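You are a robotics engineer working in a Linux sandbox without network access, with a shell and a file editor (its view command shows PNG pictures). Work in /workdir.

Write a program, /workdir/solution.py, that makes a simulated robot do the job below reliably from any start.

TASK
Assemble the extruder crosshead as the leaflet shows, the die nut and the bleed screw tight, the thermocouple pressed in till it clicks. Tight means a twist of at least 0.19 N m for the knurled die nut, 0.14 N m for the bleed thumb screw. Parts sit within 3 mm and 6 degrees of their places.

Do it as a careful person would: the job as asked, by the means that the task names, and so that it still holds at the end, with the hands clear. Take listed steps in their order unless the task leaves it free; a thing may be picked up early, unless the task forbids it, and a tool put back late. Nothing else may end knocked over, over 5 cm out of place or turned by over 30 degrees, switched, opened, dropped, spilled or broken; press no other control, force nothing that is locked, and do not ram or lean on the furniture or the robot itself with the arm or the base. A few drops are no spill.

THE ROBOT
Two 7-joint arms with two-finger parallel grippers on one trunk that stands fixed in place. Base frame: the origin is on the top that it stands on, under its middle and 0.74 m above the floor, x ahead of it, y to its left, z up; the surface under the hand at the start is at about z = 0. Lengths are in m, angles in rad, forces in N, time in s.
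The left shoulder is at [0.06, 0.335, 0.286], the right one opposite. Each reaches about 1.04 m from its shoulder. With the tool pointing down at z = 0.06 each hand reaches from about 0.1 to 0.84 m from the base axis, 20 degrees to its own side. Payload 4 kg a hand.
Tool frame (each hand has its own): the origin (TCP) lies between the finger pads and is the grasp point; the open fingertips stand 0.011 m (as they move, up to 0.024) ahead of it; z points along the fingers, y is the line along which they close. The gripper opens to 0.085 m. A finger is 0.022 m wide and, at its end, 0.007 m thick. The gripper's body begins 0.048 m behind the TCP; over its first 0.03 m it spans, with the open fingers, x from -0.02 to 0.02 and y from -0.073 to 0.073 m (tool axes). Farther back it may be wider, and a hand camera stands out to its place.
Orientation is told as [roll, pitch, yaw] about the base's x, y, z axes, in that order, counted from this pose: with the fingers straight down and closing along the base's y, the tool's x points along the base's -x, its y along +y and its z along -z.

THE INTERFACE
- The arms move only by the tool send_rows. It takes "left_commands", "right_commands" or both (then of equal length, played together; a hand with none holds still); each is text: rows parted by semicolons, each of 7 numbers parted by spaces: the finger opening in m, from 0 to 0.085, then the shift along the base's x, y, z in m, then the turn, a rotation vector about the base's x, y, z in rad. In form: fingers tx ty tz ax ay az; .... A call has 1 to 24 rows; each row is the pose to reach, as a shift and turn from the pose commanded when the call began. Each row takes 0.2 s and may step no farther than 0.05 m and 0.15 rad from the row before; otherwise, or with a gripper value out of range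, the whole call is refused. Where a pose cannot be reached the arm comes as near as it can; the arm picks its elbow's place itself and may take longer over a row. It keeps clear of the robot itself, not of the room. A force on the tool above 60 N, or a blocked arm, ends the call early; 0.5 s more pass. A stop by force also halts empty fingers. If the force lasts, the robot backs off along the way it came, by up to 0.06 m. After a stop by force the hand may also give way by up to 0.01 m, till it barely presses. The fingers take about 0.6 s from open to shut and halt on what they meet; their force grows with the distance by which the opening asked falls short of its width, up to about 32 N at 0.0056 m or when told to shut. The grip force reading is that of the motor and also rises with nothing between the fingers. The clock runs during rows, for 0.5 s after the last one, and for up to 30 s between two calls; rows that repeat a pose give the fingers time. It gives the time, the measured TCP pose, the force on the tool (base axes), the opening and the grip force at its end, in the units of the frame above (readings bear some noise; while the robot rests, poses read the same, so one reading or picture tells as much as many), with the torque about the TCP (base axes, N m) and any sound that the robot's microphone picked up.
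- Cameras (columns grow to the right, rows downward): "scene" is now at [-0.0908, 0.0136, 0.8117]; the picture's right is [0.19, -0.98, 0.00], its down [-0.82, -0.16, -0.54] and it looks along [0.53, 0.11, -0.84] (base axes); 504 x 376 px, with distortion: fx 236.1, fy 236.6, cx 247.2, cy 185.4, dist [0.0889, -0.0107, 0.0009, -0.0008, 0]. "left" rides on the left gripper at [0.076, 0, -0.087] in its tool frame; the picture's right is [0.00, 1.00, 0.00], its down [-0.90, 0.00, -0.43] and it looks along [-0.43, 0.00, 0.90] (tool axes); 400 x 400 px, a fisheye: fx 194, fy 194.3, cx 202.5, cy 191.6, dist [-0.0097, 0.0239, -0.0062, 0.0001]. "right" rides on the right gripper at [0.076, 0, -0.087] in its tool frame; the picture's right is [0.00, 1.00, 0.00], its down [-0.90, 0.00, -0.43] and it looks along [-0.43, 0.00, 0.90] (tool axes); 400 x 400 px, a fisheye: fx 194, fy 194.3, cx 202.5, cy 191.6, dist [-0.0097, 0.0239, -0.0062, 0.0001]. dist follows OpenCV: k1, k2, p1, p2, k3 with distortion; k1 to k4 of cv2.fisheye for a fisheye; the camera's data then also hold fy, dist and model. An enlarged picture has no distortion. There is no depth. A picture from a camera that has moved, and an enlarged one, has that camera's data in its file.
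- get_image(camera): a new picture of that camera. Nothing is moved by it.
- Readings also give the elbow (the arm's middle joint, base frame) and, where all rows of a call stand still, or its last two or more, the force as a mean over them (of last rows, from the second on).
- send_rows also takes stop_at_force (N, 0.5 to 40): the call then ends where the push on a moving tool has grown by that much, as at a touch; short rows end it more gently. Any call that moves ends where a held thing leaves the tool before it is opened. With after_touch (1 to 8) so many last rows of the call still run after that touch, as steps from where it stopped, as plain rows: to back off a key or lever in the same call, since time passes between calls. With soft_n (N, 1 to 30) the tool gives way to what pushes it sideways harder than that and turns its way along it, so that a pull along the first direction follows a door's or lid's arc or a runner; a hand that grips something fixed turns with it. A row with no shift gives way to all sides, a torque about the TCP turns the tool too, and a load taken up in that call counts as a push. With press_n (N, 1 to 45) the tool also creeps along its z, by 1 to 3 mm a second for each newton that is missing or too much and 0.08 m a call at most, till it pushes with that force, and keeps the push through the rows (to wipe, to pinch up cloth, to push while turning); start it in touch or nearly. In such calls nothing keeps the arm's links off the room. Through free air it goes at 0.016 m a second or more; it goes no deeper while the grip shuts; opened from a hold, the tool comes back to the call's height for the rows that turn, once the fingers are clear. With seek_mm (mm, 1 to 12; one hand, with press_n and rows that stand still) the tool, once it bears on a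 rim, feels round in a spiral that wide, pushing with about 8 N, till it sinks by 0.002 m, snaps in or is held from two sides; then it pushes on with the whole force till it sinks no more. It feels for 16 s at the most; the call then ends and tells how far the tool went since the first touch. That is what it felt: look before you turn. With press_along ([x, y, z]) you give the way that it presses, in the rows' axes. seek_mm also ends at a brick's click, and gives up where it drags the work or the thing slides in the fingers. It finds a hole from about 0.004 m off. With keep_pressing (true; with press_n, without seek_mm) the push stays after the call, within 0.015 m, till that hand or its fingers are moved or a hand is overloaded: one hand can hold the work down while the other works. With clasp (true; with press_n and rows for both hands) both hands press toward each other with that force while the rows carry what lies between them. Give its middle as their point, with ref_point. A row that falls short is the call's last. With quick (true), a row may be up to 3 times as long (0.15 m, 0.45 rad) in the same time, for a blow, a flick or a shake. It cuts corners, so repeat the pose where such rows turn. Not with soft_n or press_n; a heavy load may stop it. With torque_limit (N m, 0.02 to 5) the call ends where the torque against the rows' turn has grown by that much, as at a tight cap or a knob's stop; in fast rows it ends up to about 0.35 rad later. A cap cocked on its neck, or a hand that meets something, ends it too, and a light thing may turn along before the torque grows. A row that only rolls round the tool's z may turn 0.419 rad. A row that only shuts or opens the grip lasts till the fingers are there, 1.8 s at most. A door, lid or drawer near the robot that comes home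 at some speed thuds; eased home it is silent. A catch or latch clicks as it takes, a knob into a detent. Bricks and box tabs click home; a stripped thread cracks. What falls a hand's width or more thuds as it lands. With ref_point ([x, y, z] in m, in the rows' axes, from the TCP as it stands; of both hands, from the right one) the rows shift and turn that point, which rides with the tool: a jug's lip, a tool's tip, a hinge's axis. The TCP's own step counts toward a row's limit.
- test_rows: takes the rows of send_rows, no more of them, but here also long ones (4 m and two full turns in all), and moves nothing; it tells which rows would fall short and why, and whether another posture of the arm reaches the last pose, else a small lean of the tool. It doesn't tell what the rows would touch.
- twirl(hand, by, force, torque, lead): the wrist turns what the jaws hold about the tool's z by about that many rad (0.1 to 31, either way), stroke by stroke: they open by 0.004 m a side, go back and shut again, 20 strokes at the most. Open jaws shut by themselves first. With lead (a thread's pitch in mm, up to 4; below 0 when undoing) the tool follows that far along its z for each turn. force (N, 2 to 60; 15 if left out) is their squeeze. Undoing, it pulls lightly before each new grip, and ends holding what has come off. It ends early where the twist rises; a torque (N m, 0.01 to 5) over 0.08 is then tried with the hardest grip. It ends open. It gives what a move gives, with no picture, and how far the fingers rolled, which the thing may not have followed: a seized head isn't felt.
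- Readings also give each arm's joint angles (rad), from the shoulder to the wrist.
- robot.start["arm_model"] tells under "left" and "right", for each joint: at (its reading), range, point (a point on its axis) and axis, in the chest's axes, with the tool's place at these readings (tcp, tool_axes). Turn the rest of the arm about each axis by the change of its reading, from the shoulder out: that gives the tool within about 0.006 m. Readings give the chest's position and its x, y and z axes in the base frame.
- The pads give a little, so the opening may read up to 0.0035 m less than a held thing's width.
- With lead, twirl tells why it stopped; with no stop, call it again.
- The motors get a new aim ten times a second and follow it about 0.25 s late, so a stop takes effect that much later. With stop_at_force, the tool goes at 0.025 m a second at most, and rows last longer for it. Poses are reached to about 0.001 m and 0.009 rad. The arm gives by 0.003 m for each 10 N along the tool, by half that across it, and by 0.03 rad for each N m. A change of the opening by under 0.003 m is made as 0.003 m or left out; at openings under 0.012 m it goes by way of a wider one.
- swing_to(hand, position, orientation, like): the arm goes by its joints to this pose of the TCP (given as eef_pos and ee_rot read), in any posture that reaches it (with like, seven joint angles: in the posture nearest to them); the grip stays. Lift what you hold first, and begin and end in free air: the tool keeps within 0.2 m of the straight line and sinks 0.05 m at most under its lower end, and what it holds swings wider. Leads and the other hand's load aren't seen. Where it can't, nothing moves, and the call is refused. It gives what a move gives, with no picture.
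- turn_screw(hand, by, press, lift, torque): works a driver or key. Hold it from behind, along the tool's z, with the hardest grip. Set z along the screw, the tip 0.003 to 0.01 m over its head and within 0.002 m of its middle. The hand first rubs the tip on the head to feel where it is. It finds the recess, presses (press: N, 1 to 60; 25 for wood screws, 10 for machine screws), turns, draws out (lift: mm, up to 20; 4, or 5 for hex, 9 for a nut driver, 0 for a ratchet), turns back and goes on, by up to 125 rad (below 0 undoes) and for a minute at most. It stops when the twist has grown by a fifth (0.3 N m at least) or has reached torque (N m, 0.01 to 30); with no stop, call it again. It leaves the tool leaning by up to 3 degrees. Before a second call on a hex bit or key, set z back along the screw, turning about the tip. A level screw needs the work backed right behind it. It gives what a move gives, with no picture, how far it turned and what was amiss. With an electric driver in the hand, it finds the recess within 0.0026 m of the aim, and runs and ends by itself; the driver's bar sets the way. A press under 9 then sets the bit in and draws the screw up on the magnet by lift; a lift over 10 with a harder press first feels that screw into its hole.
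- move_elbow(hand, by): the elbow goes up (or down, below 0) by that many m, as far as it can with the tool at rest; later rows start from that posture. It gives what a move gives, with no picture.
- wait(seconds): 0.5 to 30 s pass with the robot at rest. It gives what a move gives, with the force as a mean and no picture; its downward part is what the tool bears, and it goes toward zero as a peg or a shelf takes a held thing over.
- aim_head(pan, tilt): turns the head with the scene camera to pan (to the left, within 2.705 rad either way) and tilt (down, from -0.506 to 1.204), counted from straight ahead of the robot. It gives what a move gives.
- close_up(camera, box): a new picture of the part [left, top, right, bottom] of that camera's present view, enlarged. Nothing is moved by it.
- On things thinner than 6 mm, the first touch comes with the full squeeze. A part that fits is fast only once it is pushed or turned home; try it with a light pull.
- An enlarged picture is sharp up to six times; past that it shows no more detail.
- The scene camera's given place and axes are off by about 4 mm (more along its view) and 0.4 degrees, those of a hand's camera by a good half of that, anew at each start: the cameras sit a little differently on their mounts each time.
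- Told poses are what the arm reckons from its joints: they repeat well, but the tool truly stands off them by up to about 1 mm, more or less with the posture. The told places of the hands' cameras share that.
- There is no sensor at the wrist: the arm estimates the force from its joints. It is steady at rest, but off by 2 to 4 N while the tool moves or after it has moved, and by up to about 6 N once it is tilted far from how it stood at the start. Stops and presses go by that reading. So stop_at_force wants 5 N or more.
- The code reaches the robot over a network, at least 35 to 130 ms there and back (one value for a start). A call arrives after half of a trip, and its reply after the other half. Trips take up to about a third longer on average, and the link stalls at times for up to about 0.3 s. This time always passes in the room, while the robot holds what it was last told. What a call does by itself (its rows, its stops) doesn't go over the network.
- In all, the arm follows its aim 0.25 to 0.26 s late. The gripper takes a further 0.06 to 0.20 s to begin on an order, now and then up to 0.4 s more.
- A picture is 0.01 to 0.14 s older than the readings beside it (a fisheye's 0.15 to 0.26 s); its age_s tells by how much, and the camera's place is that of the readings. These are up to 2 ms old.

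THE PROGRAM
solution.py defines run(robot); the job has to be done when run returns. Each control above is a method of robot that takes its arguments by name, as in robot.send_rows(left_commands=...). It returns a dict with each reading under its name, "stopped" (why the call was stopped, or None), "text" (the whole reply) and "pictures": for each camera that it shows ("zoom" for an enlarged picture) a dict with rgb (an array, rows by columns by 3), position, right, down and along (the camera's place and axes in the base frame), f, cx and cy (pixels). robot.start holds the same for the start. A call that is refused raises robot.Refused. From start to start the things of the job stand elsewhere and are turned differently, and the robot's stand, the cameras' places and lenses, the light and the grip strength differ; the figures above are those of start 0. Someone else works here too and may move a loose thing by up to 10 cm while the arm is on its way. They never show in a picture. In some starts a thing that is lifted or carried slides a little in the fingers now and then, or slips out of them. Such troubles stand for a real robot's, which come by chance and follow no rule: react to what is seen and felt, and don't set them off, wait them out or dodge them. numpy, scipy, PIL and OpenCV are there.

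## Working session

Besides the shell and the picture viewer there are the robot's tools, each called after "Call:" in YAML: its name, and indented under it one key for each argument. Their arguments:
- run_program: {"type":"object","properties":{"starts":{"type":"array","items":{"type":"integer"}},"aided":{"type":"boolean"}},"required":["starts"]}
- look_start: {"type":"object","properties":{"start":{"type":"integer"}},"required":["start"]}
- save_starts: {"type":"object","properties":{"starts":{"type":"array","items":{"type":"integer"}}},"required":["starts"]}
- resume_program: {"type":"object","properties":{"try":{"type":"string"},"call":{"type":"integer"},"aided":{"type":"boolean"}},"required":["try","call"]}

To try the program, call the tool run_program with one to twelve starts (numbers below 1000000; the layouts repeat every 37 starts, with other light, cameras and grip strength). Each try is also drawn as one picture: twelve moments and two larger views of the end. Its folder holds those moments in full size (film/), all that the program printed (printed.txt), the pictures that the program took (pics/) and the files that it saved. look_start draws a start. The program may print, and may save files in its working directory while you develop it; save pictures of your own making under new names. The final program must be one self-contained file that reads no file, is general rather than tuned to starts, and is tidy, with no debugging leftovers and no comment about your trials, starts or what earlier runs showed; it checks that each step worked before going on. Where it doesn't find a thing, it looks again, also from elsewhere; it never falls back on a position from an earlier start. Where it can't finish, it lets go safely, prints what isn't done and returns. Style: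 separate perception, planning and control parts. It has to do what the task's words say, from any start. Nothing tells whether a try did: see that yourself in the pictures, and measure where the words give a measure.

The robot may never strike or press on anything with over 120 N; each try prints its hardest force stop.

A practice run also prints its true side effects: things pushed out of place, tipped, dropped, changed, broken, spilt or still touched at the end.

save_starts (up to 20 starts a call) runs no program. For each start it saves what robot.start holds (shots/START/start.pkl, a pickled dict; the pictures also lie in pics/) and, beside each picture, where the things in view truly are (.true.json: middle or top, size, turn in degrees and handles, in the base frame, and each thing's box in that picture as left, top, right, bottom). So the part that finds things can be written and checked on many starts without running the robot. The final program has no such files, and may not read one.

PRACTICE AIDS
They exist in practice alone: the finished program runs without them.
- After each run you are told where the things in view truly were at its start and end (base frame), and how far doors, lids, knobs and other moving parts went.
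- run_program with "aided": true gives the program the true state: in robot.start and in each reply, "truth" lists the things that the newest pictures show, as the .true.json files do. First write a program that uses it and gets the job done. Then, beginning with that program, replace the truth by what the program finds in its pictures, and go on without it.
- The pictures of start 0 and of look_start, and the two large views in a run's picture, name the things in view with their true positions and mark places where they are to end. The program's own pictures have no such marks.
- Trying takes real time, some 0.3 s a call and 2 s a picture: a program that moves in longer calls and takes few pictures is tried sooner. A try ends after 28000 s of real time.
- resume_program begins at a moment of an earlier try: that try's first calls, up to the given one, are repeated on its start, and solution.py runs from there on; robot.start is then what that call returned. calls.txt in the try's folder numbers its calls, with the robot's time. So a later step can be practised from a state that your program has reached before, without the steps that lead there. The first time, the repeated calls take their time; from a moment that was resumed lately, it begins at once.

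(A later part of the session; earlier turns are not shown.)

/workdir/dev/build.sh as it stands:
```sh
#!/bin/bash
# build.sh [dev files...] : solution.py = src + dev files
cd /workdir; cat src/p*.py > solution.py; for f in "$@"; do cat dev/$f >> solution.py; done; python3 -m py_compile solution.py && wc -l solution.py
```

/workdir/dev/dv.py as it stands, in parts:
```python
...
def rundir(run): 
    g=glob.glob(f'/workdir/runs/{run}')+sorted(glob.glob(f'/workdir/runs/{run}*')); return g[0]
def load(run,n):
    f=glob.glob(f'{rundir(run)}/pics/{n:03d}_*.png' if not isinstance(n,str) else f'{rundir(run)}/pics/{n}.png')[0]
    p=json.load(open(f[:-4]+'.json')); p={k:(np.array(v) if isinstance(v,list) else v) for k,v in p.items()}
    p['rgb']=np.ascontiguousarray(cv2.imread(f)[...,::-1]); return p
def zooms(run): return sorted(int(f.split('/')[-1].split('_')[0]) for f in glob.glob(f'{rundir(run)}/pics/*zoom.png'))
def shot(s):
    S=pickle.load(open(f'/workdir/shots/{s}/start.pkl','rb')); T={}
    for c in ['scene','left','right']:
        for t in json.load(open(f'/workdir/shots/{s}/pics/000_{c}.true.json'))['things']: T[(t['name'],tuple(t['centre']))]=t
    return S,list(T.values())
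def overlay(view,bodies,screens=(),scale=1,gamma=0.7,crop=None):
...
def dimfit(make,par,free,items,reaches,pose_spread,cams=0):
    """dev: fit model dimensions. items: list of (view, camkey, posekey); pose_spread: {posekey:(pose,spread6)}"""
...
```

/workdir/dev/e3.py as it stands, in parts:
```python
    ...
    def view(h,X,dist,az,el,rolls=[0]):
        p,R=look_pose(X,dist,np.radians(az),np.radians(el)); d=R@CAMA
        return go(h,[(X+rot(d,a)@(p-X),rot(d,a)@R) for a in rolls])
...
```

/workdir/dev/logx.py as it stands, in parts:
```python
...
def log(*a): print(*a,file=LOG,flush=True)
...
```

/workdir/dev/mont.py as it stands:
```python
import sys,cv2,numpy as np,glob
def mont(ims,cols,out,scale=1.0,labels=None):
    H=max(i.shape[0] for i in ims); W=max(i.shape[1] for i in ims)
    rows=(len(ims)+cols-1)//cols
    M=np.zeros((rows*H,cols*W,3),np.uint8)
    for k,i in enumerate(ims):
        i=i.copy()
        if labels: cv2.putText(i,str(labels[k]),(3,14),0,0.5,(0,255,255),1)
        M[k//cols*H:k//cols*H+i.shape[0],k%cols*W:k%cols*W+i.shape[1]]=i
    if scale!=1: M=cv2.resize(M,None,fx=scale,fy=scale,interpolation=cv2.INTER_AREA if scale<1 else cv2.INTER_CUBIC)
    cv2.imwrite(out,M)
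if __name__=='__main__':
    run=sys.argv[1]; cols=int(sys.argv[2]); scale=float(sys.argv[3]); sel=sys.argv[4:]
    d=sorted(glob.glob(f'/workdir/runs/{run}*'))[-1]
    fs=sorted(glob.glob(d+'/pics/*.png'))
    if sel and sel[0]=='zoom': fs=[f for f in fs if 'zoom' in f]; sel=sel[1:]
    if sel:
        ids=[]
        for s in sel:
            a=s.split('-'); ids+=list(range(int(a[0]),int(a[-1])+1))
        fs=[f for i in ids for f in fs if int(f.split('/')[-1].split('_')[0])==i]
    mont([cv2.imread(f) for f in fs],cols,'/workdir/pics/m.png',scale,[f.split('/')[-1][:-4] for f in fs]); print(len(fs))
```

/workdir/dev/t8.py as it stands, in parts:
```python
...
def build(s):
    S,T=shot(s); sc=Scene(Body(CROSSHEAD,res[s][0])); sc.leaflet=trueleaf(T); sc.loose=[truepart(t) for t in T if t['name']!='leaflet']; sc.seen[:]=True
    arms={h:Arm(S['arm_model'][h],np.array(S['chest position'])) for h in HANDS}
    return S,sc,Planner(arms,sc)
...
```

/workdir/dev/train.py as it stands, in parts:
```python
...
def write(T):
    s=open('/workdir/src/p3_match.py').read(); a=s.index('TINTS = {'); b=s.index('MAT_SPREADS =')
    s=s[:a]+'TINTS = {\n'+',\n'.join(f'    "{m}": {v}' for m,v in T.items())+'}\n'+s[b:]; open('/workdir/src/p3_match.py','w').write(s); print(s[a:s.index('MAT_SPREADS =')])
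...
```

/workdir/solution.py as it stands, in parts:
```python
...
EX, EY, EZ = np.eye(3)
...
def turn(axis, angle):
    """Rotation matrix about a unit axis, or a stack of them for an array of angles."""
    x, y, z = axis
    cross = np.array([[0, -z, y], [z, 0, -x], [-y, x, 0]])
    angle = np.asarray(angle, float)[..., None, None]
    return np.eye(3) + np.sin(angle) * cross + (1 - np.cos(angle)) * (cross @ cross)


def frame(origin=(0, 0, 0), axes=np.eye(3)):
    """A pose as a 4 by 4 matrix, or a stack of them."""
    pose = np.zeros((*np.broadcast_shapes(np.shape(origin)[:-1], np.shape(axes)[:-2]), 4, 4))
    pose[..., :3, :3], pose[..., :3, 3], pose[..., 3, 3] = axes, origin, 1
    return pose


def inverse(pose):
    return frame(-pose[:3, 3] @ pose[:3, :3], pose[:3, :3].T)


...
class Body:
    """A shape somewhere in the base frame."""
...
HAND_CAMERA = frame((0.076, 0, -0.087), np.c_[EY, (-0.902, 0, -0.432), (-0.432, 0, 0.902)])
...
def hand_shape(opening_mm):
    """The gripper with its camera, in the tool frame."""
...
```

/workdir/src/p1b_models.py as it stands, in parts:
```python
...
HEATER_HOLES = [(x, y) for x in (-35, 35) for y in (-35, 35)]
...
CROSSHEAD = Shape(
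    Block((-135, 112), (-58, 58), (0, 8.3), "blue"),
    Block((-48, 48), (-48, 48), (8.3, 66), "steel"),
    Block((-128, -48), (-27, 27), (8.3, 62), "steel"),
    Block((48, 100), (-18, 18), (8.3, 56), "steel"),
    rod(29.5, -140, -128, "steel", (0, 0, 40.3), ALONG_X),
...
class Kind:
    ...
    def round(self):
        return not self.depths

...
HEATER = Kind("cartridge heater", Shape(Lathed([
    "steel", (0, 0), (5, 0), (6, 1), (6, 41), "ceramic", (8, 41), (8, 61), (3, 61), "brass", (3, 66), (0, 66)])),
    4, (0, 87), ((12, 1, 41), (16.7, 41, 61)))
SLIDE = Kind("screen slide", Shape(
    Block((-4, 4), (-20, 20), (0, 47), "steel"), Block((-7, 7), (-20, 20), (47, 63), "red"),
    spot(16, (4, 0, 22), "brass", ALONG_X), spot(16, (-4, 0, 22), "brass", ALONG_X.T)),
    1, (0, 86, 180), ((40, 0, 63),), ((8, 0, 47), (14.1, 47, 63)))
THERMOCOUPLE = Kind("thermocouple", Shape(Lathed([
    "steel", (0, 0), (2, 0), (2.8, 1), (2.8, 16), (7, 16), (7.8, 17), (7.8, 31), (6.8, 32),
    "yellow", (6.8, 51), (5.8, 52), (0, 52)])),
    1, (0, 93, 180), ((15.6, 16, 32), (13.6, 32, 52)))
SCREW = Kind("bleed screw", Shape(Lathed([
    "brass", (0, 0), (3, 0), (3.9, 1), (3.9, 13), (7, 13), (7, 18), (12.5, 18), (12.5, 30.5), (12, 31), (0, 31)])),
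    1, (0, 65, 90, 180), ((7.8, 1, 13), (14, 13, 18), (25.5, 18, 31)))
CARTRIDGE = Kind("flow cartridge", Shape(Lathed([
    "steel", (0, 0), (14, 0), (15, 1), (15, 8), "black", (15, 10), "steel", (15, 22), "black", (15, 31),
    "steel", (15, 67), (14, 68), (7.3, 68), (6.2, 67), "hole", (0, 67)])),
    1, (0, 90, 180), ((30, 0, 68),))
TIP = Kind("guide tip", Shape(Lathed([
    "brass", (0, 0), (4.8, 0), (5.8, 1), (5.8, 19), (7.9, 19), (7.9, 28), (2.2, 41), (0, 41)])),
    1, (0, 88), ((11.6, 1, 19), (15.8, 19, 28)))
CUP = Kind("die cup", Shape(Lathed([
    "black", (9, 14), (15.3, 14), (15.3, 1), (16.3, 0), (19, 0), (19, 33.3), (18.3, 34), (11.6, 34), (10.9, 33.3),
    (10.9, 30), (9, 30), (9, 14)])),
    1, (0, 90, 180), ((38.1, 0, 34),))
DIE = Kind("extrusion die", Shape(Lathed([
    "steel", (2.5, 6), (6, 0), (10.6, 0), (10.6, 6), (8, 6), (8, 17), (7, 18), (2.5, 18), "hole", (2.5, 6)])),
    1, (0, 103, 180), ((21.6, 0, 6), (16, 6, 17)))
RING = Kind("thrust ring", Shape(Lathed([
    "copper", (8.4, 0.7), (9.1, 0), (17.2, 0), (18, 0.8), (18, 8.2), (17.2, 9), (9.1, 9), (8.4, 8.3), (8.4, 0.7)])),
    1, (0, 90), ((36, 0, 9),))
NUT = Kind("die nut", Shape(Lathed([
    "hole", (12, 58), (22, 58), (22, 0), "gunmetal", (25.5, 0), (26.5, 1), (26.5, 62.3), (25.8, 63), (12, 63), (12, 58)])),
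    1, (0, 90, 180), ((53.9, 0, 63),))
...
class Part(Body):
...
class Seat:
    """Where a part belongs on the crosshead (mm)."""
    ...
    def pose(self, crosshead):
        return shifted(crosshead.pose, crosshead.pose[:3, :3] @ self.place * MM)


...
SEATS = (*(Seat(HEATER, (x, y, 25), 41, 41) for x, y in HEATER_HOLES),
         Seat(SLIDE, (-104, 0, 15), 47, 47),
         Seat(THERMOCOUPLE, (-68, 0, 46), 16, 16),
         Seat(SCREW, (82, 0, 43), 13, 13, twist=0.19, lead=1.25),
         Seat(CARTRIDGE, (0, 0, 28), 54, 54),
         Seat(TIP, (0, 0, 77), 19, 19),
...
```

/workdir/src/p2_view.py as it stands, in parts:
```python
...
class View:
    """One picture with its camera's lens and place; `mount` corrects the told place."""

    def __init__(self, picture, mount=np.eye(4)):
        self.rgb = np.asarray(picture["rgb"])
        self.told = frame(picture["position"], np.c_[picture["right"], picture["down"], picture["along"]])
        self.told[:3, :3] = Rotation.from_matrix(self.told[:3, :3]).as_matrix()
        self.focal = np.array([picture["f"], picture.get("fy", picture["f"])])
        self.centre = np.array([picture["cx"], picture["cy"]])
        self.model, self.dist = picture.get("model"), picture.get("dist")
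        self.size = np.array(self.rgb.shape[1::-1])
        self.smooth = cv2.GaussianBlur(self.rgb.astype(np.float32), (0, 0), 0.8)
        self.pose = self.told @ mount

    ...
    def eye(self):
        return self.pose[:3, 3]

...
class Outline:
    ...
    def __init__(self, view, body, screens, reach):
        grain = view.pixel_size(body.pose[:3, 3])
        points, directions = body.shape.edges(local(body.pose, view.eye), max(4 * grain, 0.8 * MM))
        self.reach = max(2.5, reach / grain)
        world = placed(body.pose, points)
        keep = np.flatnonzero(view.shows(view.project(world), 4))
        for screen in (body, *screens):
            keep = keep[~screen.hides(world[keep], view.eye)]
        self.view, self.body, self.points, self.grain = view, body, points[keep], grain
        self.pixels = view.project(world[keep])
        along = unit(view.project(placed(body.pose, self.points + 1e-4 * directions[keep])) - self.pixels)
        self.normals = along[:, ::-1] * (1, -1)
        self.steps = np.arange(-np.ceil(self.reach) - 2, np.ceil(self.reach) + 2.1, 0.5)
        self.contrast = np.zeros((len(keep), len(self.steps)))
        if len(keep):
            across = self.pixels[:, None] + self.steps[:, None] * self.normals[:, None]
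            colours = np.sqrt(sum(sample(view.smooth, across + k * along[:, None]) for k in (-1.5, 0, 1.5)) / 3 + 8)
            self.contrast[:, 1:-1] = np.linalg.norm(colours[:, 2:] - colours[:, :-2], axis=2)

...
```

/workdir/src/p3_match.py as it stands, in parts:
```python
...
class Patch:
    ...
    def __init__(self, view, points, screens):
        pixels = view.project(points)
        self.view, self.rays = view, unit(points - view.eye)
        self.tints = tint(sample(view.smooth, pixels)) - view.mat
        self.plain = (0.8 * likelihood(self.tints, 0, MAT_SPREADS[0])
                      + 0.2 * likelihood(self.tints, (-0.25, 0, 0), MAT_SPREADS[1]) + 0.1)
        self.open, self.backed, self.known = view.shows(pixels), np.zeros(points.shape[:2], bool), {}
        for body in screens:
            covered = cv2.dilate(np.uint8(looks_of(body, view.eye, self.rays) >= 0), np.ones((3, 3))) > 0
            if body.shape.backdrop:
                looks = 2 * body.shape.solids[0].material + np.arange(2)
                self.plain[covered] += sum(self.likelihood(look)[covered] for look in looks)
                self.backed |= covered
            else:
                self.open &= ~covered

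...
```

```bash
cd /workdir; grep -v '^  #\|^TRUTH' runs/009_start5/log.txt | cut -c1-330 | awk '!s[$0]++' | head -130
```

```text
===== cartridge heater
leg right 0 [0.     0.     0.0692] True
hover [-0.6  0.6 49.2] [-0.007  -0.005   0.0015]
      | stopped in row 3 (right hand): the force on the tool changed by as much as was asked; the commanded pose now lies on the row's line, as far along as the tool got
descent [0.6 0.7 0.9] mouth 41
RESULT cartridge heater [-35.3 -34.7  26. ]
hover [ 0.7  0.5 49.2] [0.     0.     0.0004]
descent [0.  0.2 1.3] mouth 41
RESULT cartridge heater [-36.1  35.3  26. ]
hover [-0.5 -0.  48.8] [ 0.001  -0.001   0.0018]
descent [0.4 0.3 1.3] mouth 41
RESULT cartridge heater [ 34.7 -33.9  26. ]
hover [ 0.2  0.6 49. ] [-0.0008 -0.0029 -0.0021]
descent [-0.1  0.3  1.3] mouth 41
RESULT cartridge heater [33.9 35.1 26. ]
===== screen slide
leg right 0 [0.     0.     0.0733] True
hover [-0.1  0.7 54.2] [ 0.002  -0.003  -0.0078]
descent [ 0.2 -0.1  7. ] mouth 47
RESULT screen slide [-105.2    0.6   22.5]
===== thermocouple
leg right 60 [0.0228 0.     0.0521] True
hover [-0.5 -0.5 23.7] [ 0.002   0.0021 -0.0074]
      | stopped in row 2 (right hand): the force on the tool changed by as much as was asked; the commanded pose now lies on the row's line, as far along as the tool got
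descent [-0.6 -0.5 14.8] mouth 16
      | the right tool went since the first touch: [0.0022, 0.0027, -0.0196]
      | stopped in row 3 (right hand): it sank and bears again, or is held from two sides; the commanded pose is now the measured one
seek [ 1.9  2.7 -4.8]
descent2 [ 1.9  2.6 -5.1]
press 12 [ 2.   2.7 -5.3]
      | heard: snap
press 20 [ 1.9  2.2 -6.8]
press 30 [ 1.4  1.9 -9.7]
RESULT thermocouple [-69.2   0.5  44. ]
===== bleed screw
leg left 0 [0.     0.     0.0408] True
hover [-0.4  0.5 20.6] [0.0019 0.0046 0.0037]
      | stopped in row 2 (left hand): the force on the tool changed by as much as was asked; the commanded pose now lies on the row's line, as far along as the tool got
descent [-1.   0.6  7.8] mouth 13
      | fingers rolled: 6.283
      | strokes: 3
twirl [-0.6  0.2  6.7] [-0.0078  0.0035 -0.0004]
twirl [-0.5  0.3  6.2] [-0.0135  0.0072  0.0066]
      | fingers rolled: 16.232
      | strokes: 6
twirl [-0.6  0.4  3.8] [-0.0071 -0.0009 -0.5283]
      | fingers rolled: 8.762
      | strokes: 5
      | stopped: the twist at the wrist rose to the torque asked for
twirl [-0.7  0.5  2.1] [-0.0166  0.0166  1.1586]
      | fingers rolled: 0.035
      | strokes: 2
twirl [-0.6  0.5  1.9] [-0.0161  0.0168  1.1166]
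twirl [-0.6  0.5  1.8] [-0.0149  0.0166  1.0837]
      | fingers rolled: 0.0
twirl [-0.8  0.5  1.7] [-0.0127  0.018   1.0627]
twirl [-0.4  0.4  1.9] [-0.0086  0.017   0.9077]
RESULT bleed screw [80.8 -0.1 43.5]
===== flow cartridge
leg left -15 [-0.004   0.      0.0839] True
hover [-0.5 -0.3 61.7] [ 0.0001 -0.0022  0.0037]
      | stopped in row 3 (left hand): the force on the tool changed by as much as was asked; the commanded pose now lies on the row's line, as far along as the tool got
descent [ 0.3  0.7 -2.1] mouth 54
RESULT flow cartridge [-1.2  0.2 26. ]
===== guide tip
leg right 0 [0.     0.     0.0472] True
hover [-0.3  0.3 27.2] [0.0021 0.0021 0.005 ]
descent [ 0.1 -0.3 -2.7] mouth 19
RESULT guide tip [-1.2  0.2 74.5]
===== die cup
leg left 0 [0.     0.     0.0326] True
hover [-0.2 -0.2 43.7] [ 0.0021 -0.0024 -0.0023]
descent [0.4 0.2 0.2] mouth 14
RESULT die cup [-1.2  0.2 82. ]
===== extrusion die
leg left 0 [0.     0.     0.0322] True
hover [-0.3 -1.1 14.1] [0.0044 0.0009 0.0007]
      | stopped in row 1 (left hand): the force on the tool changed by as much as was asked; the commanded pose now lies on the row's line, as far along as the tool got
descent [-0.1  0.3 -2.3] mouth 4
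RESULT extrusion die [ -1.2   0.2 110. ]
===== thrust ring
leg left -15 [-0.0038  0.      0.0263] True
hover [-0.   0.1 19.9] [ 0.002   0.0077 -0.0029]
descent [-0.4 -0.5 -1.7] mouth 12
RESULT thrust ring [ -0.2   0.2 116.5]
===== die nut
leg left 0 [0.    0.    0.024] True
hover [-0.4 -0.5 68.1] [-0.006   0.003   0.0006]
      | stopped in row 4 (left hand): the force on the tool changed by as much as was asked; the commanded pose now lies on the row's line, as far along as the tool got
descent [ 0.   1.6 12.8] mouth 13
      | strokes: 4
twirl [-0.1  1.7 12.1] [0.0029 0.018  0.0046]
twirl [ 0.6  1.8 11.6] [-0.0011  0.019   0.0056]
      | fingers rolled: 12.287
      | strokes: 7
twirl [ 1.   2.1 11.9] [0.0028 0.0179 1.2485]
      | fingers rolled: 0.017
twirl [ 0.7  2.1 12. ] [0.0053 0.0182 1.2345]
twirl [ 0.6  2.  12. ] [0.0031 0.0178 1.2125]
twirl [ 0.6  2.1 11.9] [0.0012 0.0135 1.1565]
twirl [ 0.3  2.2 11.3] [-0.0052  0.008   1.1386]
twirl [ 0.7  2.1 11.1] [-0.0052  0.0091  1.0346]
RESULT die nut [-1.2  0.2 69.5]
```

View /workdir/runs/009_start5/film.png

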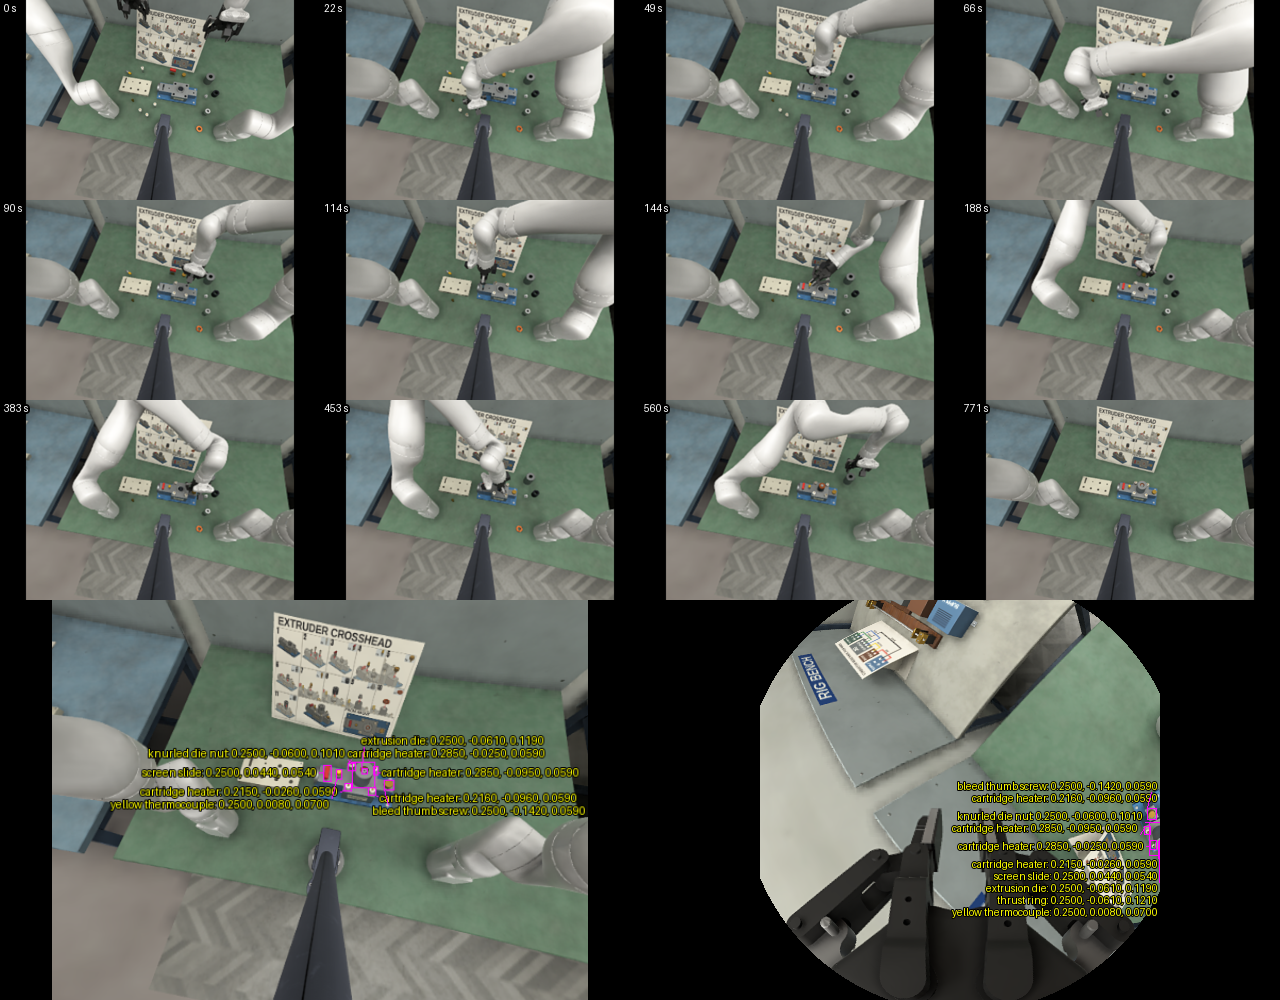

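```bash
cd /workdir; sed -n '/===== thermocouple/,/===== flow/p;/===== die nut/,$p' runs/009_start5/log.txt | grep -v 'close_up\|^twirl' | sed "s/'name': '[a-z ]*', //; s/'size'[^]]*], //; s/'box'.*//; s/'hand.*//" | cut -c1-215 | awk 'NR<=62 || NR>88' | head -112
```

```text
===== thermocouple
leg right 60 [0.0228 0.     0.0521] True
  #83 122.9 send_rows r  [250.4  41.7 155.8] w26.4 F [-0.6  0.4 -0.5] q [ 1.07  0.43 -0.04  1.84  0.02  0.86  0.45] 
  #84 128.9 swing_to r  [330.8 278.9 129.3] w26.4 F [-1.9  0.5  0.5] q [-0.02 -0.02 -0.06 -0.    0.04  0.04 -0.02] 
  #85 130.1 send_rows r  [330.9 278.9 129.4] w26.4 F [-1.7  0.4  0.2] q [ 1.65  0.83  0.84  1.66  1.82 -0.59  1.04] 
TRUTH {'centre': [0.342, 0.304, 0.008], 'yaw': -114.0, 'tilt': 93, 'foot_top_z': [-0.001, 0.018]}
  #87 131.6 send_rows r  [331.  279.   49.6] w26.4 F [-1.7  0.5 -0.2] q [ 1.57  0.95  0.7   1.69  1.52 -0.48  1.33] 
  #88 132.9 send_rows r {'stop_at_force': 10} [331.  279.5  29.6] w26.4 F [-2.3  0.1  1.6] q [ 1.57  0.98  0.68  1.7   1.43 -0.46  1.41] 
  #89 134.3 send_rows r  [331.  279.2  29.2] w14.1 F [-2.4  0.2  1.6] q [ 1.57  0.99  0.68  1.7   1.42 -0.46  1.41] 
  #90 135.9 send_rows r  [331.2 278.9 130. ] w14.1 F [-2.   0.9 -0.6] q [ 1.65  0.83  0.84  1.65  1.84 -0.58  1.02] 
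  #91 139.8 swing_to r  [328.1 100.8 224.9] w14.1 F [-0.5  0.2  0.5] q [-0.03 -0.01 -0.05 -0.    0.02  0.02 -0.02] 
  #92 142.1 swing_to r  [265.9  -8.6 158.3] w14.1 F [ 1.  -0.6 -0.5] q [-0.03 -0.01 -0.06 -0.01  0.02  0.03 -0.02] 
  #93 143.5 send_rows r  [265.   -9.6 121.7] w14.1 F [ 1.1 -0.4  0.6] q [ 0.59  0.85  0.39  1.98  2.04 -1.47 -0.19] 
hover [-0.5 -0.5 23.7] [ 0.002   0.0021 -0.0074]
TRUTH {'centre': [0.249, 0.007, 0.097], 'yaw': -48.0, 'tilt': 1, 'foot_top_z': [0.071, 0.123]}
  #95 145.1 send_rows r {'stop_at_force': 8} [264.9  -9.6 112.8] w14.1 F [ 0.6 -0.3  1. ] q [ 0.58  0.87  0.38  1.98  2.04 -1.45 -0.17] stopped in row 2 (right hand): the force on the tool changed by as much as was 
      | stopped in row 2 (right hand): the force on the tool changed by as much as was asked; the commanded pose now lies on the row's line, as far along as the tool got
descent [-0.6 -0.5 14.8] mouth 16
  #96 156.6 send_rows r {'press_n': 12, 'seek_mm': 4, 'press_along': [0, 0, -1]} [267.4  -6.4  93.2] w13.6 F [-0.7 -0.7  4.5] q [ 0.56  0.95  0.34  1.9   2.06 -1.46 -0.18] stopped in row 3 (right hand): it sank and 
      | the right tool went since the first touch: [0.0022, 0.0027, -0.0196]
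      | stopped in row 3 (right hand): it sank and bears again, or is held from two sides; the commanded pose is now the measured one
seek [ 1.9  2.7 -4.8]
  #97 157.4 send_rows r {'stop_at_force': 8} [267.4  -6.5  92.9] w13.6 F [-1.  -1.1  9.3] q [ 0.56  0.95  0.34  1.9   2.06 -1.46 -0.18] 
descent2 [ 1.9  2.6 -5.1]
  #98 159.6 send_rows r {'press_n': 12, 'press_along': [0, 0, -1]} [267.5  -6.4  92.7] w13.6 F [-1.2 -1.5 12. ] q [ 0.56  0.95  0.33  1.9   2.06 -1.47 -0.18] 
press 12 [ 2.   2.7 -5.3]
  #99 161.8 send_rows r {'press_n': 20, 'press_along': [0, 0, -1]} [267.4  -6.9  91.2] w13.6 F [-0.9 -5.3 18.9] q [ 0.55  0.96  0.33  1.9   2.06 -1.47 -0.17] 
      | heard: snap
press 20 [ 1.9  2.2 -6.8]
  #100 164.0 send_rows r {'press_n': 30, 'press_along': [0, 0, -1]} [266.9  -7.2  88.3] w13.6 F [-0.8 -5.4 28.8] q [ 0.55  0.97  0.32  1.89  2.06 -1.47 -0.17] 
press 30 [ 1.4  1.9 -9.7]
  #101 166.0 send_rows r  [266.7  -7.6  88.2] w22.4 F [ 0.2 -0.4  1. ] q [ 0.55  0.97  0.32  1.9   2.06 -1.46 -0.16] 
  #102 167.6 send_rows r  [267.4  -6.6 135.5] w22.4 F [ 0.7 -0.1 -0.1] q [ 0.56  0.84  0.34  1.91  2.1  -1.49 -0.26] 
TRUTH {'centre': [0.25, 0.008, 0.07], 'yaw': -55.0, 'tilt': 0, 'foot_top_z': [0.044, 0.096]}
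RESULT thermocouple [-69.2   0.5  44. ]
===== bleed screw
leg left 0 [0.     0.     0.0408] True
  #104 171.6 swing_to r  [319.3 144.  925.5] w22.4 F [ 1.2 -4.2  0.3] q [ 0.06 -0.    0.06 -0.    0.01 -0.   -0.01] 
  #105 178.1 swing_to r  [ 309.7 -538.5  609.9] w22.4 F [ 0.7 -0.8  0.3] q [ 0.03  0.    0.01  0.    0.01  0.   -0.02] 
  #106 179.7 send_rows l  [309.7 538.5 609.8] w38.7 F [ 2.5 -1.6 -0.1] q [-0.7 -0.3 -0.   1.3 -0.   1.5  2.4] 
  #107 183.8 swing_to l  [383.1 -72.2 140.4] w38.5 F [0.5 0.1 1.4] q [-0.01  0.01 -0.01 -0.    0.01  0.01 -0.01] 
  #108 185.0 send_rows l  [383.4 -72.  140.7] w38.5 F [ 0.6 -0.1  1.4] q [ 0.56  0.72 -0.56  1.49  0.41  1.05  2.41] 
TRUTH {'centre': [0.383, -0.072, 0.016], 'yaw': 92.0, 'tilt': 0, 'foot_top_z': [0.0, 0.031]}
  #110 186.5 send_rows l  [382.2 -72.5  60.5] w38.5 F [-0.5  0.   1.1] q [ 0.6   0.83 -0.5   1.57  0.49  0.86  2.34] 
  #111 187.9 send_rows l {'stop_at_force': 10} [382.9 -71.1  41.5] w38.5 F [-0.9  1.1  1.6] q [ 0.6   0.86 -0.49  1.59  0.52  0.82  2.33] 
  #112 189.3 send_rows l  [383.1 -71.3  41.9] w26.4 F [-1.3  0.8  1.8] q [ 0.61  0.86 -0.49  1.58  0.51  0.83  2.33] 
  #113 190.9 send_rows l  [382.7 -71.6 140.8] w26.4 F [ 0.1 -0.7  0.7] q [ 0.55  0.72 -0.59  1.5   0.43  1.05  2.4 ] 
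  #114 192.5 swing_to l  [ 250.1 -143.3  144. ] w26.4 F [-0.9  0.9 -0.6] q [ 0.01 -0.    0.01 -0.   -0.01  0.    0.  ] 
  #115 193.9 send_rows l  [ 250.2 -142.2  105.5] w26.4 F [ 0.1 -0.3 -0.6] q [ 0.88  0.75 -0.51  1.56  0.42  0.95  2.65] 
hover [-0.4  0.5 20.6] [0.0019 0.0046 0.0037]
TRUTH {'centre': [0.25, -0.142, 0.079], 'yaw': 60.0, 'tilt': 3, 'foot_top_z': [0.063, 0.096]}
  #117 195.5 send_rows l {'stop_at_force': 8} [ 249.6 -142.1   92.7] w26.0 F [-0.2  0.5  1.8] q [ 0.89  0.77 -0.5   1.57  0.44  0.92  2.64] stopped in row 2 (left hand): the force on the tool changed by as much as w
      | stopped in row 2 (left hand): the force on the tool changed by as much as was asked; the commanded pose now lies on the row's line, as far along as the tool got
descent [-1.   0.6  7.8] mouth 13
TRUTH {'centre': [0.25, -0.142, 0.066], 'yaw': 60.0, 'tilt': 0, 'foot_top_z': [0.051, 0.082]}
  #119 226.4 twirl l {'by': 6.28, 'force': 15, 'torque': 0.19, 'lead': 1.25} [ 250.  -142.5   91.6] w38.7 F [-0.3 -0.9  1.3] q [ 0.73  0.87 -0.82  1.57  0.71  1.02  2.44] 
      | fingers rolled: 6.283
      | strokes: 3
TRUTH {'centre': [0.25, -0.142, 0.065], 'yaw': 61.0, 'tilt': 0, 'foot_top_z': [0.049, 0.08]}
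  #121 258.0 twirl l {'by': 6.28, 'force': 15, 'torque': 0.19, 'lead': 1.25} [ 250.1 -142.4   91.1] w38.7 F [-0.3 -0.3  0.3] q [ 0.68  0.91 -0.91  1.58  0.79  1.05  2.37] 
      | fingers rolled: 6.283
      | strokes: 3
      | fingers rolled: 0.035
      | strokes: 2
      | stopped: the twist at the wrist rose to the torque asked for
TRUTH {'centre': [0.25, -0.142, 0.059], 'yaw': 66.0, 'tilt': 0, 'foot_top_z': [0.043, 0.074]}
  #135 430.8 send_rows l  [ 250.2 -142.3   86.7] w34.1 F [-1.  -0.2  1.2] q [ 0.75  0.85 -0.74  1.58  0.65  0.97  1.58] 
  #136 432.4 send_rows l  [ 250.  -142.4  146.9] w34.1 F [0.  0.1 0.7] q [ 0.73  0.77 -0.8   1.51  0.58  1.1   1.63] 
TRUTH {'centre': [0.25, -0.142, 0.059], 'yaw': 66.0, 'tilt': 0, 'foot_top_z': [0.043, 0.074]}
RESULT bleed screw [80.8 -0.1 43.5]
===== flow cartridge
===== die nut
leg left 0 [0.    0.    0.024] True
  #215 556.5 send_rows l  [244.6 -59.9 202.6] w66.0 F [-0.9 -0.1  0.5] q [ 1.2   0.32 -0.11  1.88  0.36  0.84  1.87] 
  #216 559.8 swing_to l  [ 377.  -231.9  123.7] w66.0 F [-1.6 -0.3  1.8] q [-0.02  0.   -0.07 -0.    0.06  0.   -0.03] 
  #217 561.0 send_rows l  [ 376.8 -231.9  124.2] w66.0 F [-1.2  0.   2.1] q [ 1.04  0.96 -0.04  0.91  0.04  1.27  2.04] 
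TRUTH {'centre': [0.377, -0.232, 0.032], 'yaw': -89.0, 'tilt': 0, 'foot_top_z': [0.0, 0.063]}
  #219 562.5 send_rows l  [ 377.5 -232.1   45. ] w66.0 F [-0.8  0.1  1.3] q [ 1.03  1.05 -0.06  0.99  0.05  1.1   2.05] 
  #220 563.9 send_rows l {'stop_at_force': 10} [ 376.7 -231.8   22.9] w66.0 F [-0.6 -0.3  1.5] q [ 1.03  1.08 -0.06  1.    0.06  1.06  2.04] 
  #221 565.6 send_rows l  [ 376.9 -232.8   25.1] w60.7 F [-0.2 -0.7  3.4] q [ 1.03  1.08 -0.06  1.    0.06  1.06  2.04] 
  #222 567.2 send_rows l  [ 376.6 -230.6  122. ] w56.1 F [-0.8 -0.8 -2.7] q [ 1.03  0.96 -0.05  0.92  0.04  1.26  2.05] 
  #223 570.1 swing_to l  [249.9 -60.7 189.5] w56.1 F [-0.9 -0.7 -2.5] q [ 0. -0. -0. -0.  0.  0. -0.] 
  #224 571.5 send_rows l  [249.3 -62.5 162.2] w56.1 F [-0.4 -0.3 -2.1] q [ 1.1   0.46 -0.01  1.77 -0.    0.91  2.02] 
hover [-0.4 -0.5 68.1] [-0.006   0.003   0.0006]
TRUTH {'centre': [0.25, -0.062, 0.166], 'yaw': -89.0, 'tilt': 1, 'foot_top_z': [0.134, 0.198]}
  #226 574.9 send_rows l {'stop_at_force': 8} [249.7 -60.4 106.9] w53.9 F [-1.8  2.3 -2.1] q [1.12 0.55 0.   1.84 0.   0.75 2.02] stopped in row 4 (left hand): the force on the tool changed by as much as was asked; 
      | stopped in row 4 (left hand): the force on the tool changed by as much as was asked; the commanded pose now lies on the row's line, as far along as the tool got
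descent [ 0.   1.6 12.8] mouth 13
TRUTH {'centre': [0.25, -0.06, 0.109], 'yaw': -91.0, 'tilt': 0, 'foot_top_z': [0.077, 0.14]}
  #228 607.2 twirl l {'by': 6.28, 'force': 15, 'torque': 0.25, 'lead': 2} [249.6 -60.3 106.2] w68.4 F [-1.  -0.1 -0.2] q [ 0.65  0.67 -0.69  1.81  0.52  0.86  1.54] 
      | fingers rolled: 6.283
      | strokes: 4
TRUTH {'centre': [0.25, -0.06, 0.107], 'yaw': -91.0, 'tilt': 0, 'foot_top_z': [0.075, 0.138]}
  #230 639.0 twirl l {'by': 6.28, 'force': 15, 'torque': 0.25, 'lead': 2} [250.3 -60.2 105.7] w68.4 F [-1.   0.1  1. ] q [ 0.6   0.7  -0.77  1.82  0.59  0.88  1.49] 
      | fingers rolled: 6.283
      | strokes: 4
TRUTH {'centre': [0.25, -0.06, 0.105], 'yaw': -91.0, 'tilt': 0, 'foot_top_z': [0.073, 0.136]}
  #232 705.5 twirl l {'by': 20, 'force': 15, 'torque': 0.25, 'lead': 2} [250.7 -59.9 106. ] w68.4 F [-0.6 -0.8  1.7] q [ 0.79  0.6  -0.46  1.83  0.34  0.78  0.47] the twist at the wrist rose to the torque asked for
      | fingers rolled: 12.287
      | strokes: 7
      | stopped: the twist at the wrist rose to the torque asked for
TRUTH {'centre': [0.25, -0.06, 0.101], 'yaw': -88.0, 'tilt': 0, 'foot_top_z': [0.069, 0.132]}
  #234 717.0 twirl l {'by': 20, 'force': 15, 'torque': 0.25, 'lead': 2} [250.4 -59.9 106.1] w68.4 F [-0.5 -0.3  0.8] q [ 0.78  0.6  -0.47  1.83  0.35  0.79  0.48] the twist at the wrist rose to the torque asked for
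      | fingers rolled: 0.017
      | strokes: 2
      | stopped: the twist at the wrist rose to the torque asked for
TRUTH {'centre': [0.25, -0.06, 0.101], 'yaw': -86.0, 'tilt': 0, 'foot_top_z': [0.069, 0.132]}
  #236 728.5 twirl l {'by': 20, 'force': 15, 'torque': 0.25, 'lead': 2} [250.3 -60.  106.1] w68.4 F [-0.4 -0.5  1.4] q [ 0.78  0.6  -0.48  1.83  0.35  0.79  0.49] the twist at the wrist rose to the torque asked for
      | fingers rolled: 0.017
      | strokes: 2
      | stopped: the twist at the wrist rose to the torque asked for
TRUTH {'centre': [0.25, -0.06, 0.101], 'yaw': -86.0, 'tilt': 0, 'foot_top_z': [0.069, 0.132]}
```

```bash
cd /workdir/dev; python3 -c "
from dv import *
z=zooms('009_start5'); print(z)
ims=[(255*(load('009_start5',n)['rgb'][...,::-1]/255.)**.7).astype(np.uint8) for n in z]
k=[0,1,2,12,13,14,15,16,17,18,19,29,30,31,32,33,34,35,36,37,38,39,40,41,42,43,44,45,46,len(z)-1]
mont([ims[i] for i in k],6,'/workdir/pics/m.png',0.8,k)
"
```

```text
[12, 20, 25, 30, 39, 44, 49, 57, 62, 68, 77, 82, 87, 96, 101, 106, 116, 127, 134, 142, 144, 147, 150, 153, 156, 158, 161, 163, 166, 169, 173, 180, 185, 190, 198, 202, 207, 215, 219, 223, 231, 235, 239, 246, 250, 255, 262, 264, 267, 269, 272, 274, 276, 278, 281, 283, 286]
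```

View /workdir/pics/m.png

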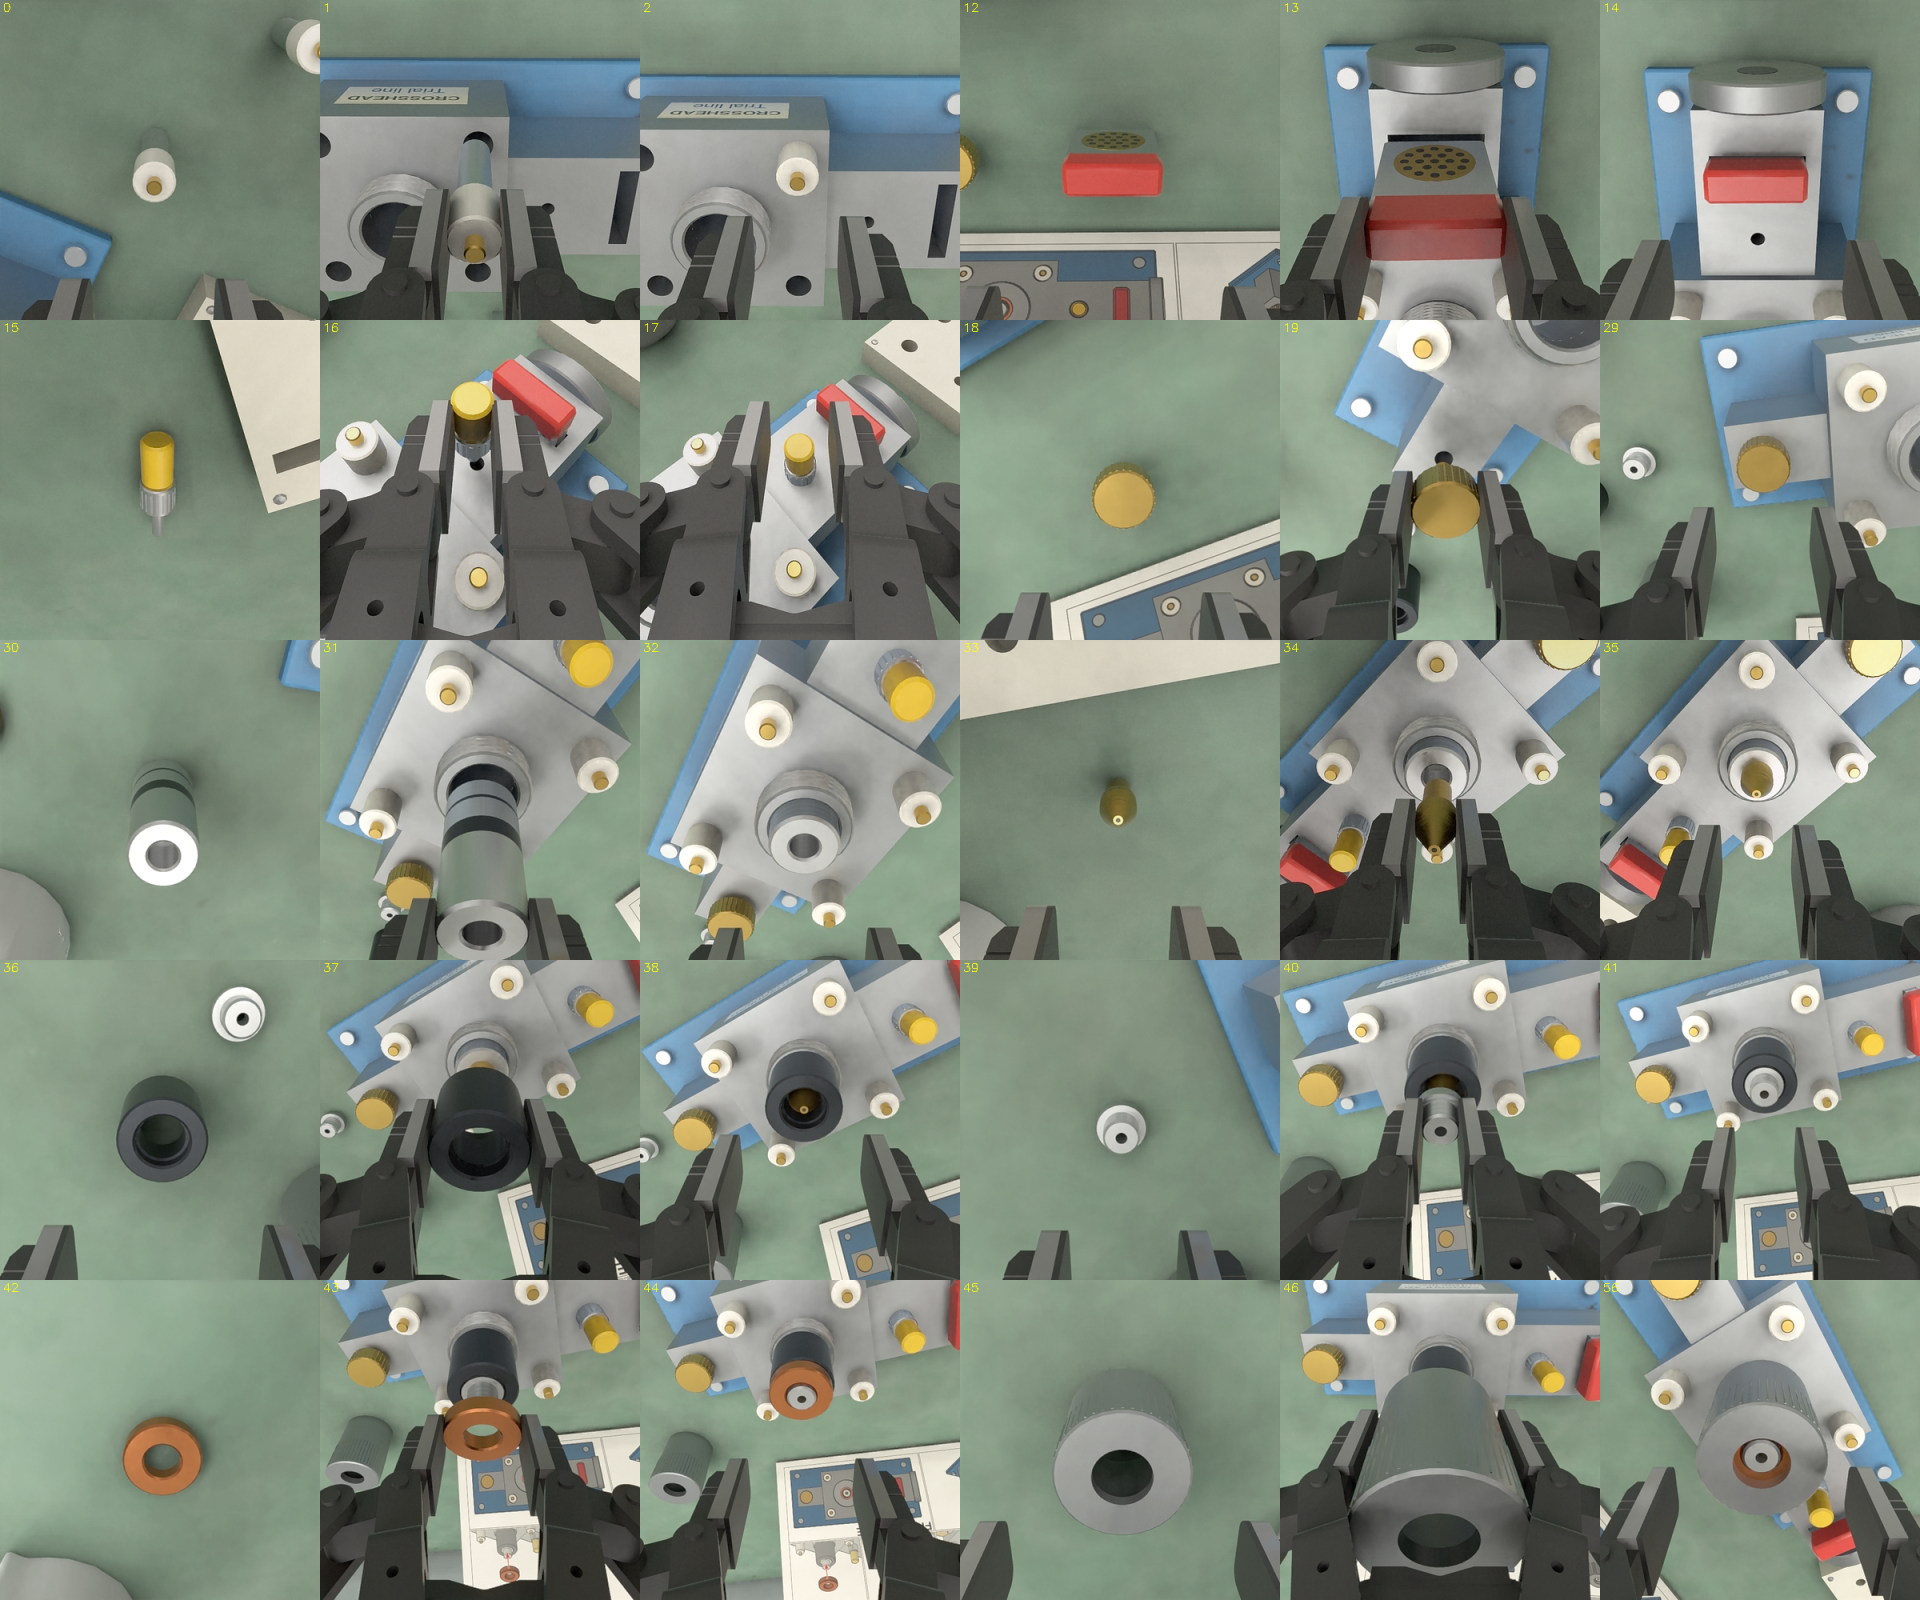

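```bash
cd /workdir
df -h /workdir | tail -1; du -sh runs/009_start5; python3 - <<'E'
s=open('/workdir/src/p1b_models.py').read()
a=s.index('SEATS = ')
s=s[:a]+'''SEATS = (*(Seat(HEATER, (x, y, 26), 40, 40) for x, y in HEATER_HOLES),
         Seat(SLIDE, (-104, 0, 22), 40, 40),
         Seat(THERMOCOUPLE, (-68, 0, 44), 18, 18),
         Seat(SCREW, (82, 0, 43), 13, 13, twist=0.19, lead=1.35),
         Seat(CARTRIDGE, (0, 0, 26), 56, 56),
         Seat(TIP, (0, 0, 74.5), 19.5, 19.5),
         Seat(CUP, (0, 0, 82), 12, 34),
         Seat(DIE, (0, 0, 110), 6, 6),
         Seat(RING, (0, 0, 116), 12, 12),
         Seat(NUT, (0, 0, 69), 13, 59, twist=0.25, lead=2))
'''
open('/workdir/src/p1b_models.py','w').write(s)
s=open('/workdir/src/p2_view.py').read()
s=s.replace('''    """One picture with its camera's lens and place; `mount` corrects the told place."""

    def __init__(self, picture, mount=np.eye(4)):
        self.rgb = np.asarray(picture["rgb"])
''','''    """One picture, with its camera's lens and place (`mount` corrects the told place) and the
    robot's bodies as they stood."""

    def __init__(self, picture, mount=np.eye(4), robot=()):
        self.rgb, self.robot = np.asarray(picture["rgb"]), robot
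''')
s=s.replace("for screen in (body, *screens):","for screen in (body, *view.robot, *screens):")
open('/workdir/src/p2_view.py','w').write(s)
s=open('/workdir/src/p3_match.py').read()
s=s.replace("for body in screens:\n            covered","for body in (*view.robot, *screens):\n            covered")
open('/workdir/src/p3_match.py','w').write(s)
E
cd dev; cat > d9.py <<'E'
from dv import *
def run9():
    z=zooms('009_start5'); out=[]; w=85; h=None
    for l in open(rundir('009_start5')+'/log.txt'):
        m=re.search(r' (l|r) .*w(\d+\.\d)',l)
        if l.startswith('  #') and m: h,w=m.group(1),float(m.group(2))
        if 'close_up' in l:
            v=View(load('009_start5',z[len(out)])); v.tool=v.told@inverse(HAND_CAMERA); v.robot=[Body(hand_shape(round(w)),v.tool)]; v.h=h; v.w=w; out.append(v)
        if l.startswith('TRUTH'): out[-1].t=eval(l[6:])
    return out
if __name__=='__main__':
    V=run9(); print(len(V)); S,T=shot(5); print({t['name'][-8:]:t['size'] for t in T})
    X=frame((.2498,-.0612,0),turn(EZ,np.radians(-89.78)))
    idx=[2,5,8,11,14,17,19,29,32,35,38,41,44,56]
    items=[]
    for i in idx:
        v=V[i]; n=min(13,(i+1)//3) if i<20 else 13; v.screens=[Part(s.kind.shape,s.pose(Body(CROSSHEAD,X)),s.kind) for s in SEATS[:n]]; items.append((v,v.h,0))
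    par,poses,mounts=dimfit(lambda p:CROSSHEAD,{},[],items,[.004,.003,.002,.001,.0005,.0003],{0:(X,[.002,.002,1e-5,1e-5,1e-5,.01])})
    print(poses[0][:3,3],[(k,m[:3,3]*1000,np.degrees(Rotation.from_matrix(m[:3,:3]).as_rotvec())) for k,m in mounts.items()])
    pickle.dump((poses[0],mounts),open('/workdir/dev/m9.pkl','wb'))
    mont([overlay(V[i],[Body(CROSSHEAD,poses[0])]+V[i].screens[-1:],V[i].screens[:-1],scale=1.2) for i in (2,14,17,29,38,56,32,8)],4,'/workdir/pics/m.png')
E
python3 d9.py
```

```text
/dev/vda        252G  1.6G   80G   2% /
16M	runs/009_start5
57
{'e heater': [0.017, 0.017, 0.066], 'en slide': [0.014, 0.04, 0.063], 'artridge': [0.03, 0.03, 0.068], 'uide tip': [0.016, 0.016, 0.04], 'die cup': [0.038, 0.038, 0.034], 'sion die': [0.022, 0.022, 0.018], 'ust ring': [0.036, 0.036, 0.009], ' die nut': [0.054, 0.054, 0.063], 'mocouple': [0.016, 0.016, 0.052], 'mb screw': [0.026, 0.026, 0.031], 'leaflet': [0.42, 0.193, 0.265]}
rms px 0.3575896800231693 
[ 0.2497 -0.0609  0.    ] [('l', array([-0.4483, -1.0643, -1.2725]), array([-0.1758, -0.0956,  0.0062])), ('r', array([0.9799, 2.1397, 0.8911]), array([ 0.0533,  0.1774, -0.1303])), (None, array([0., 0., 0.]), array([0., 0., 0.]))]
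```

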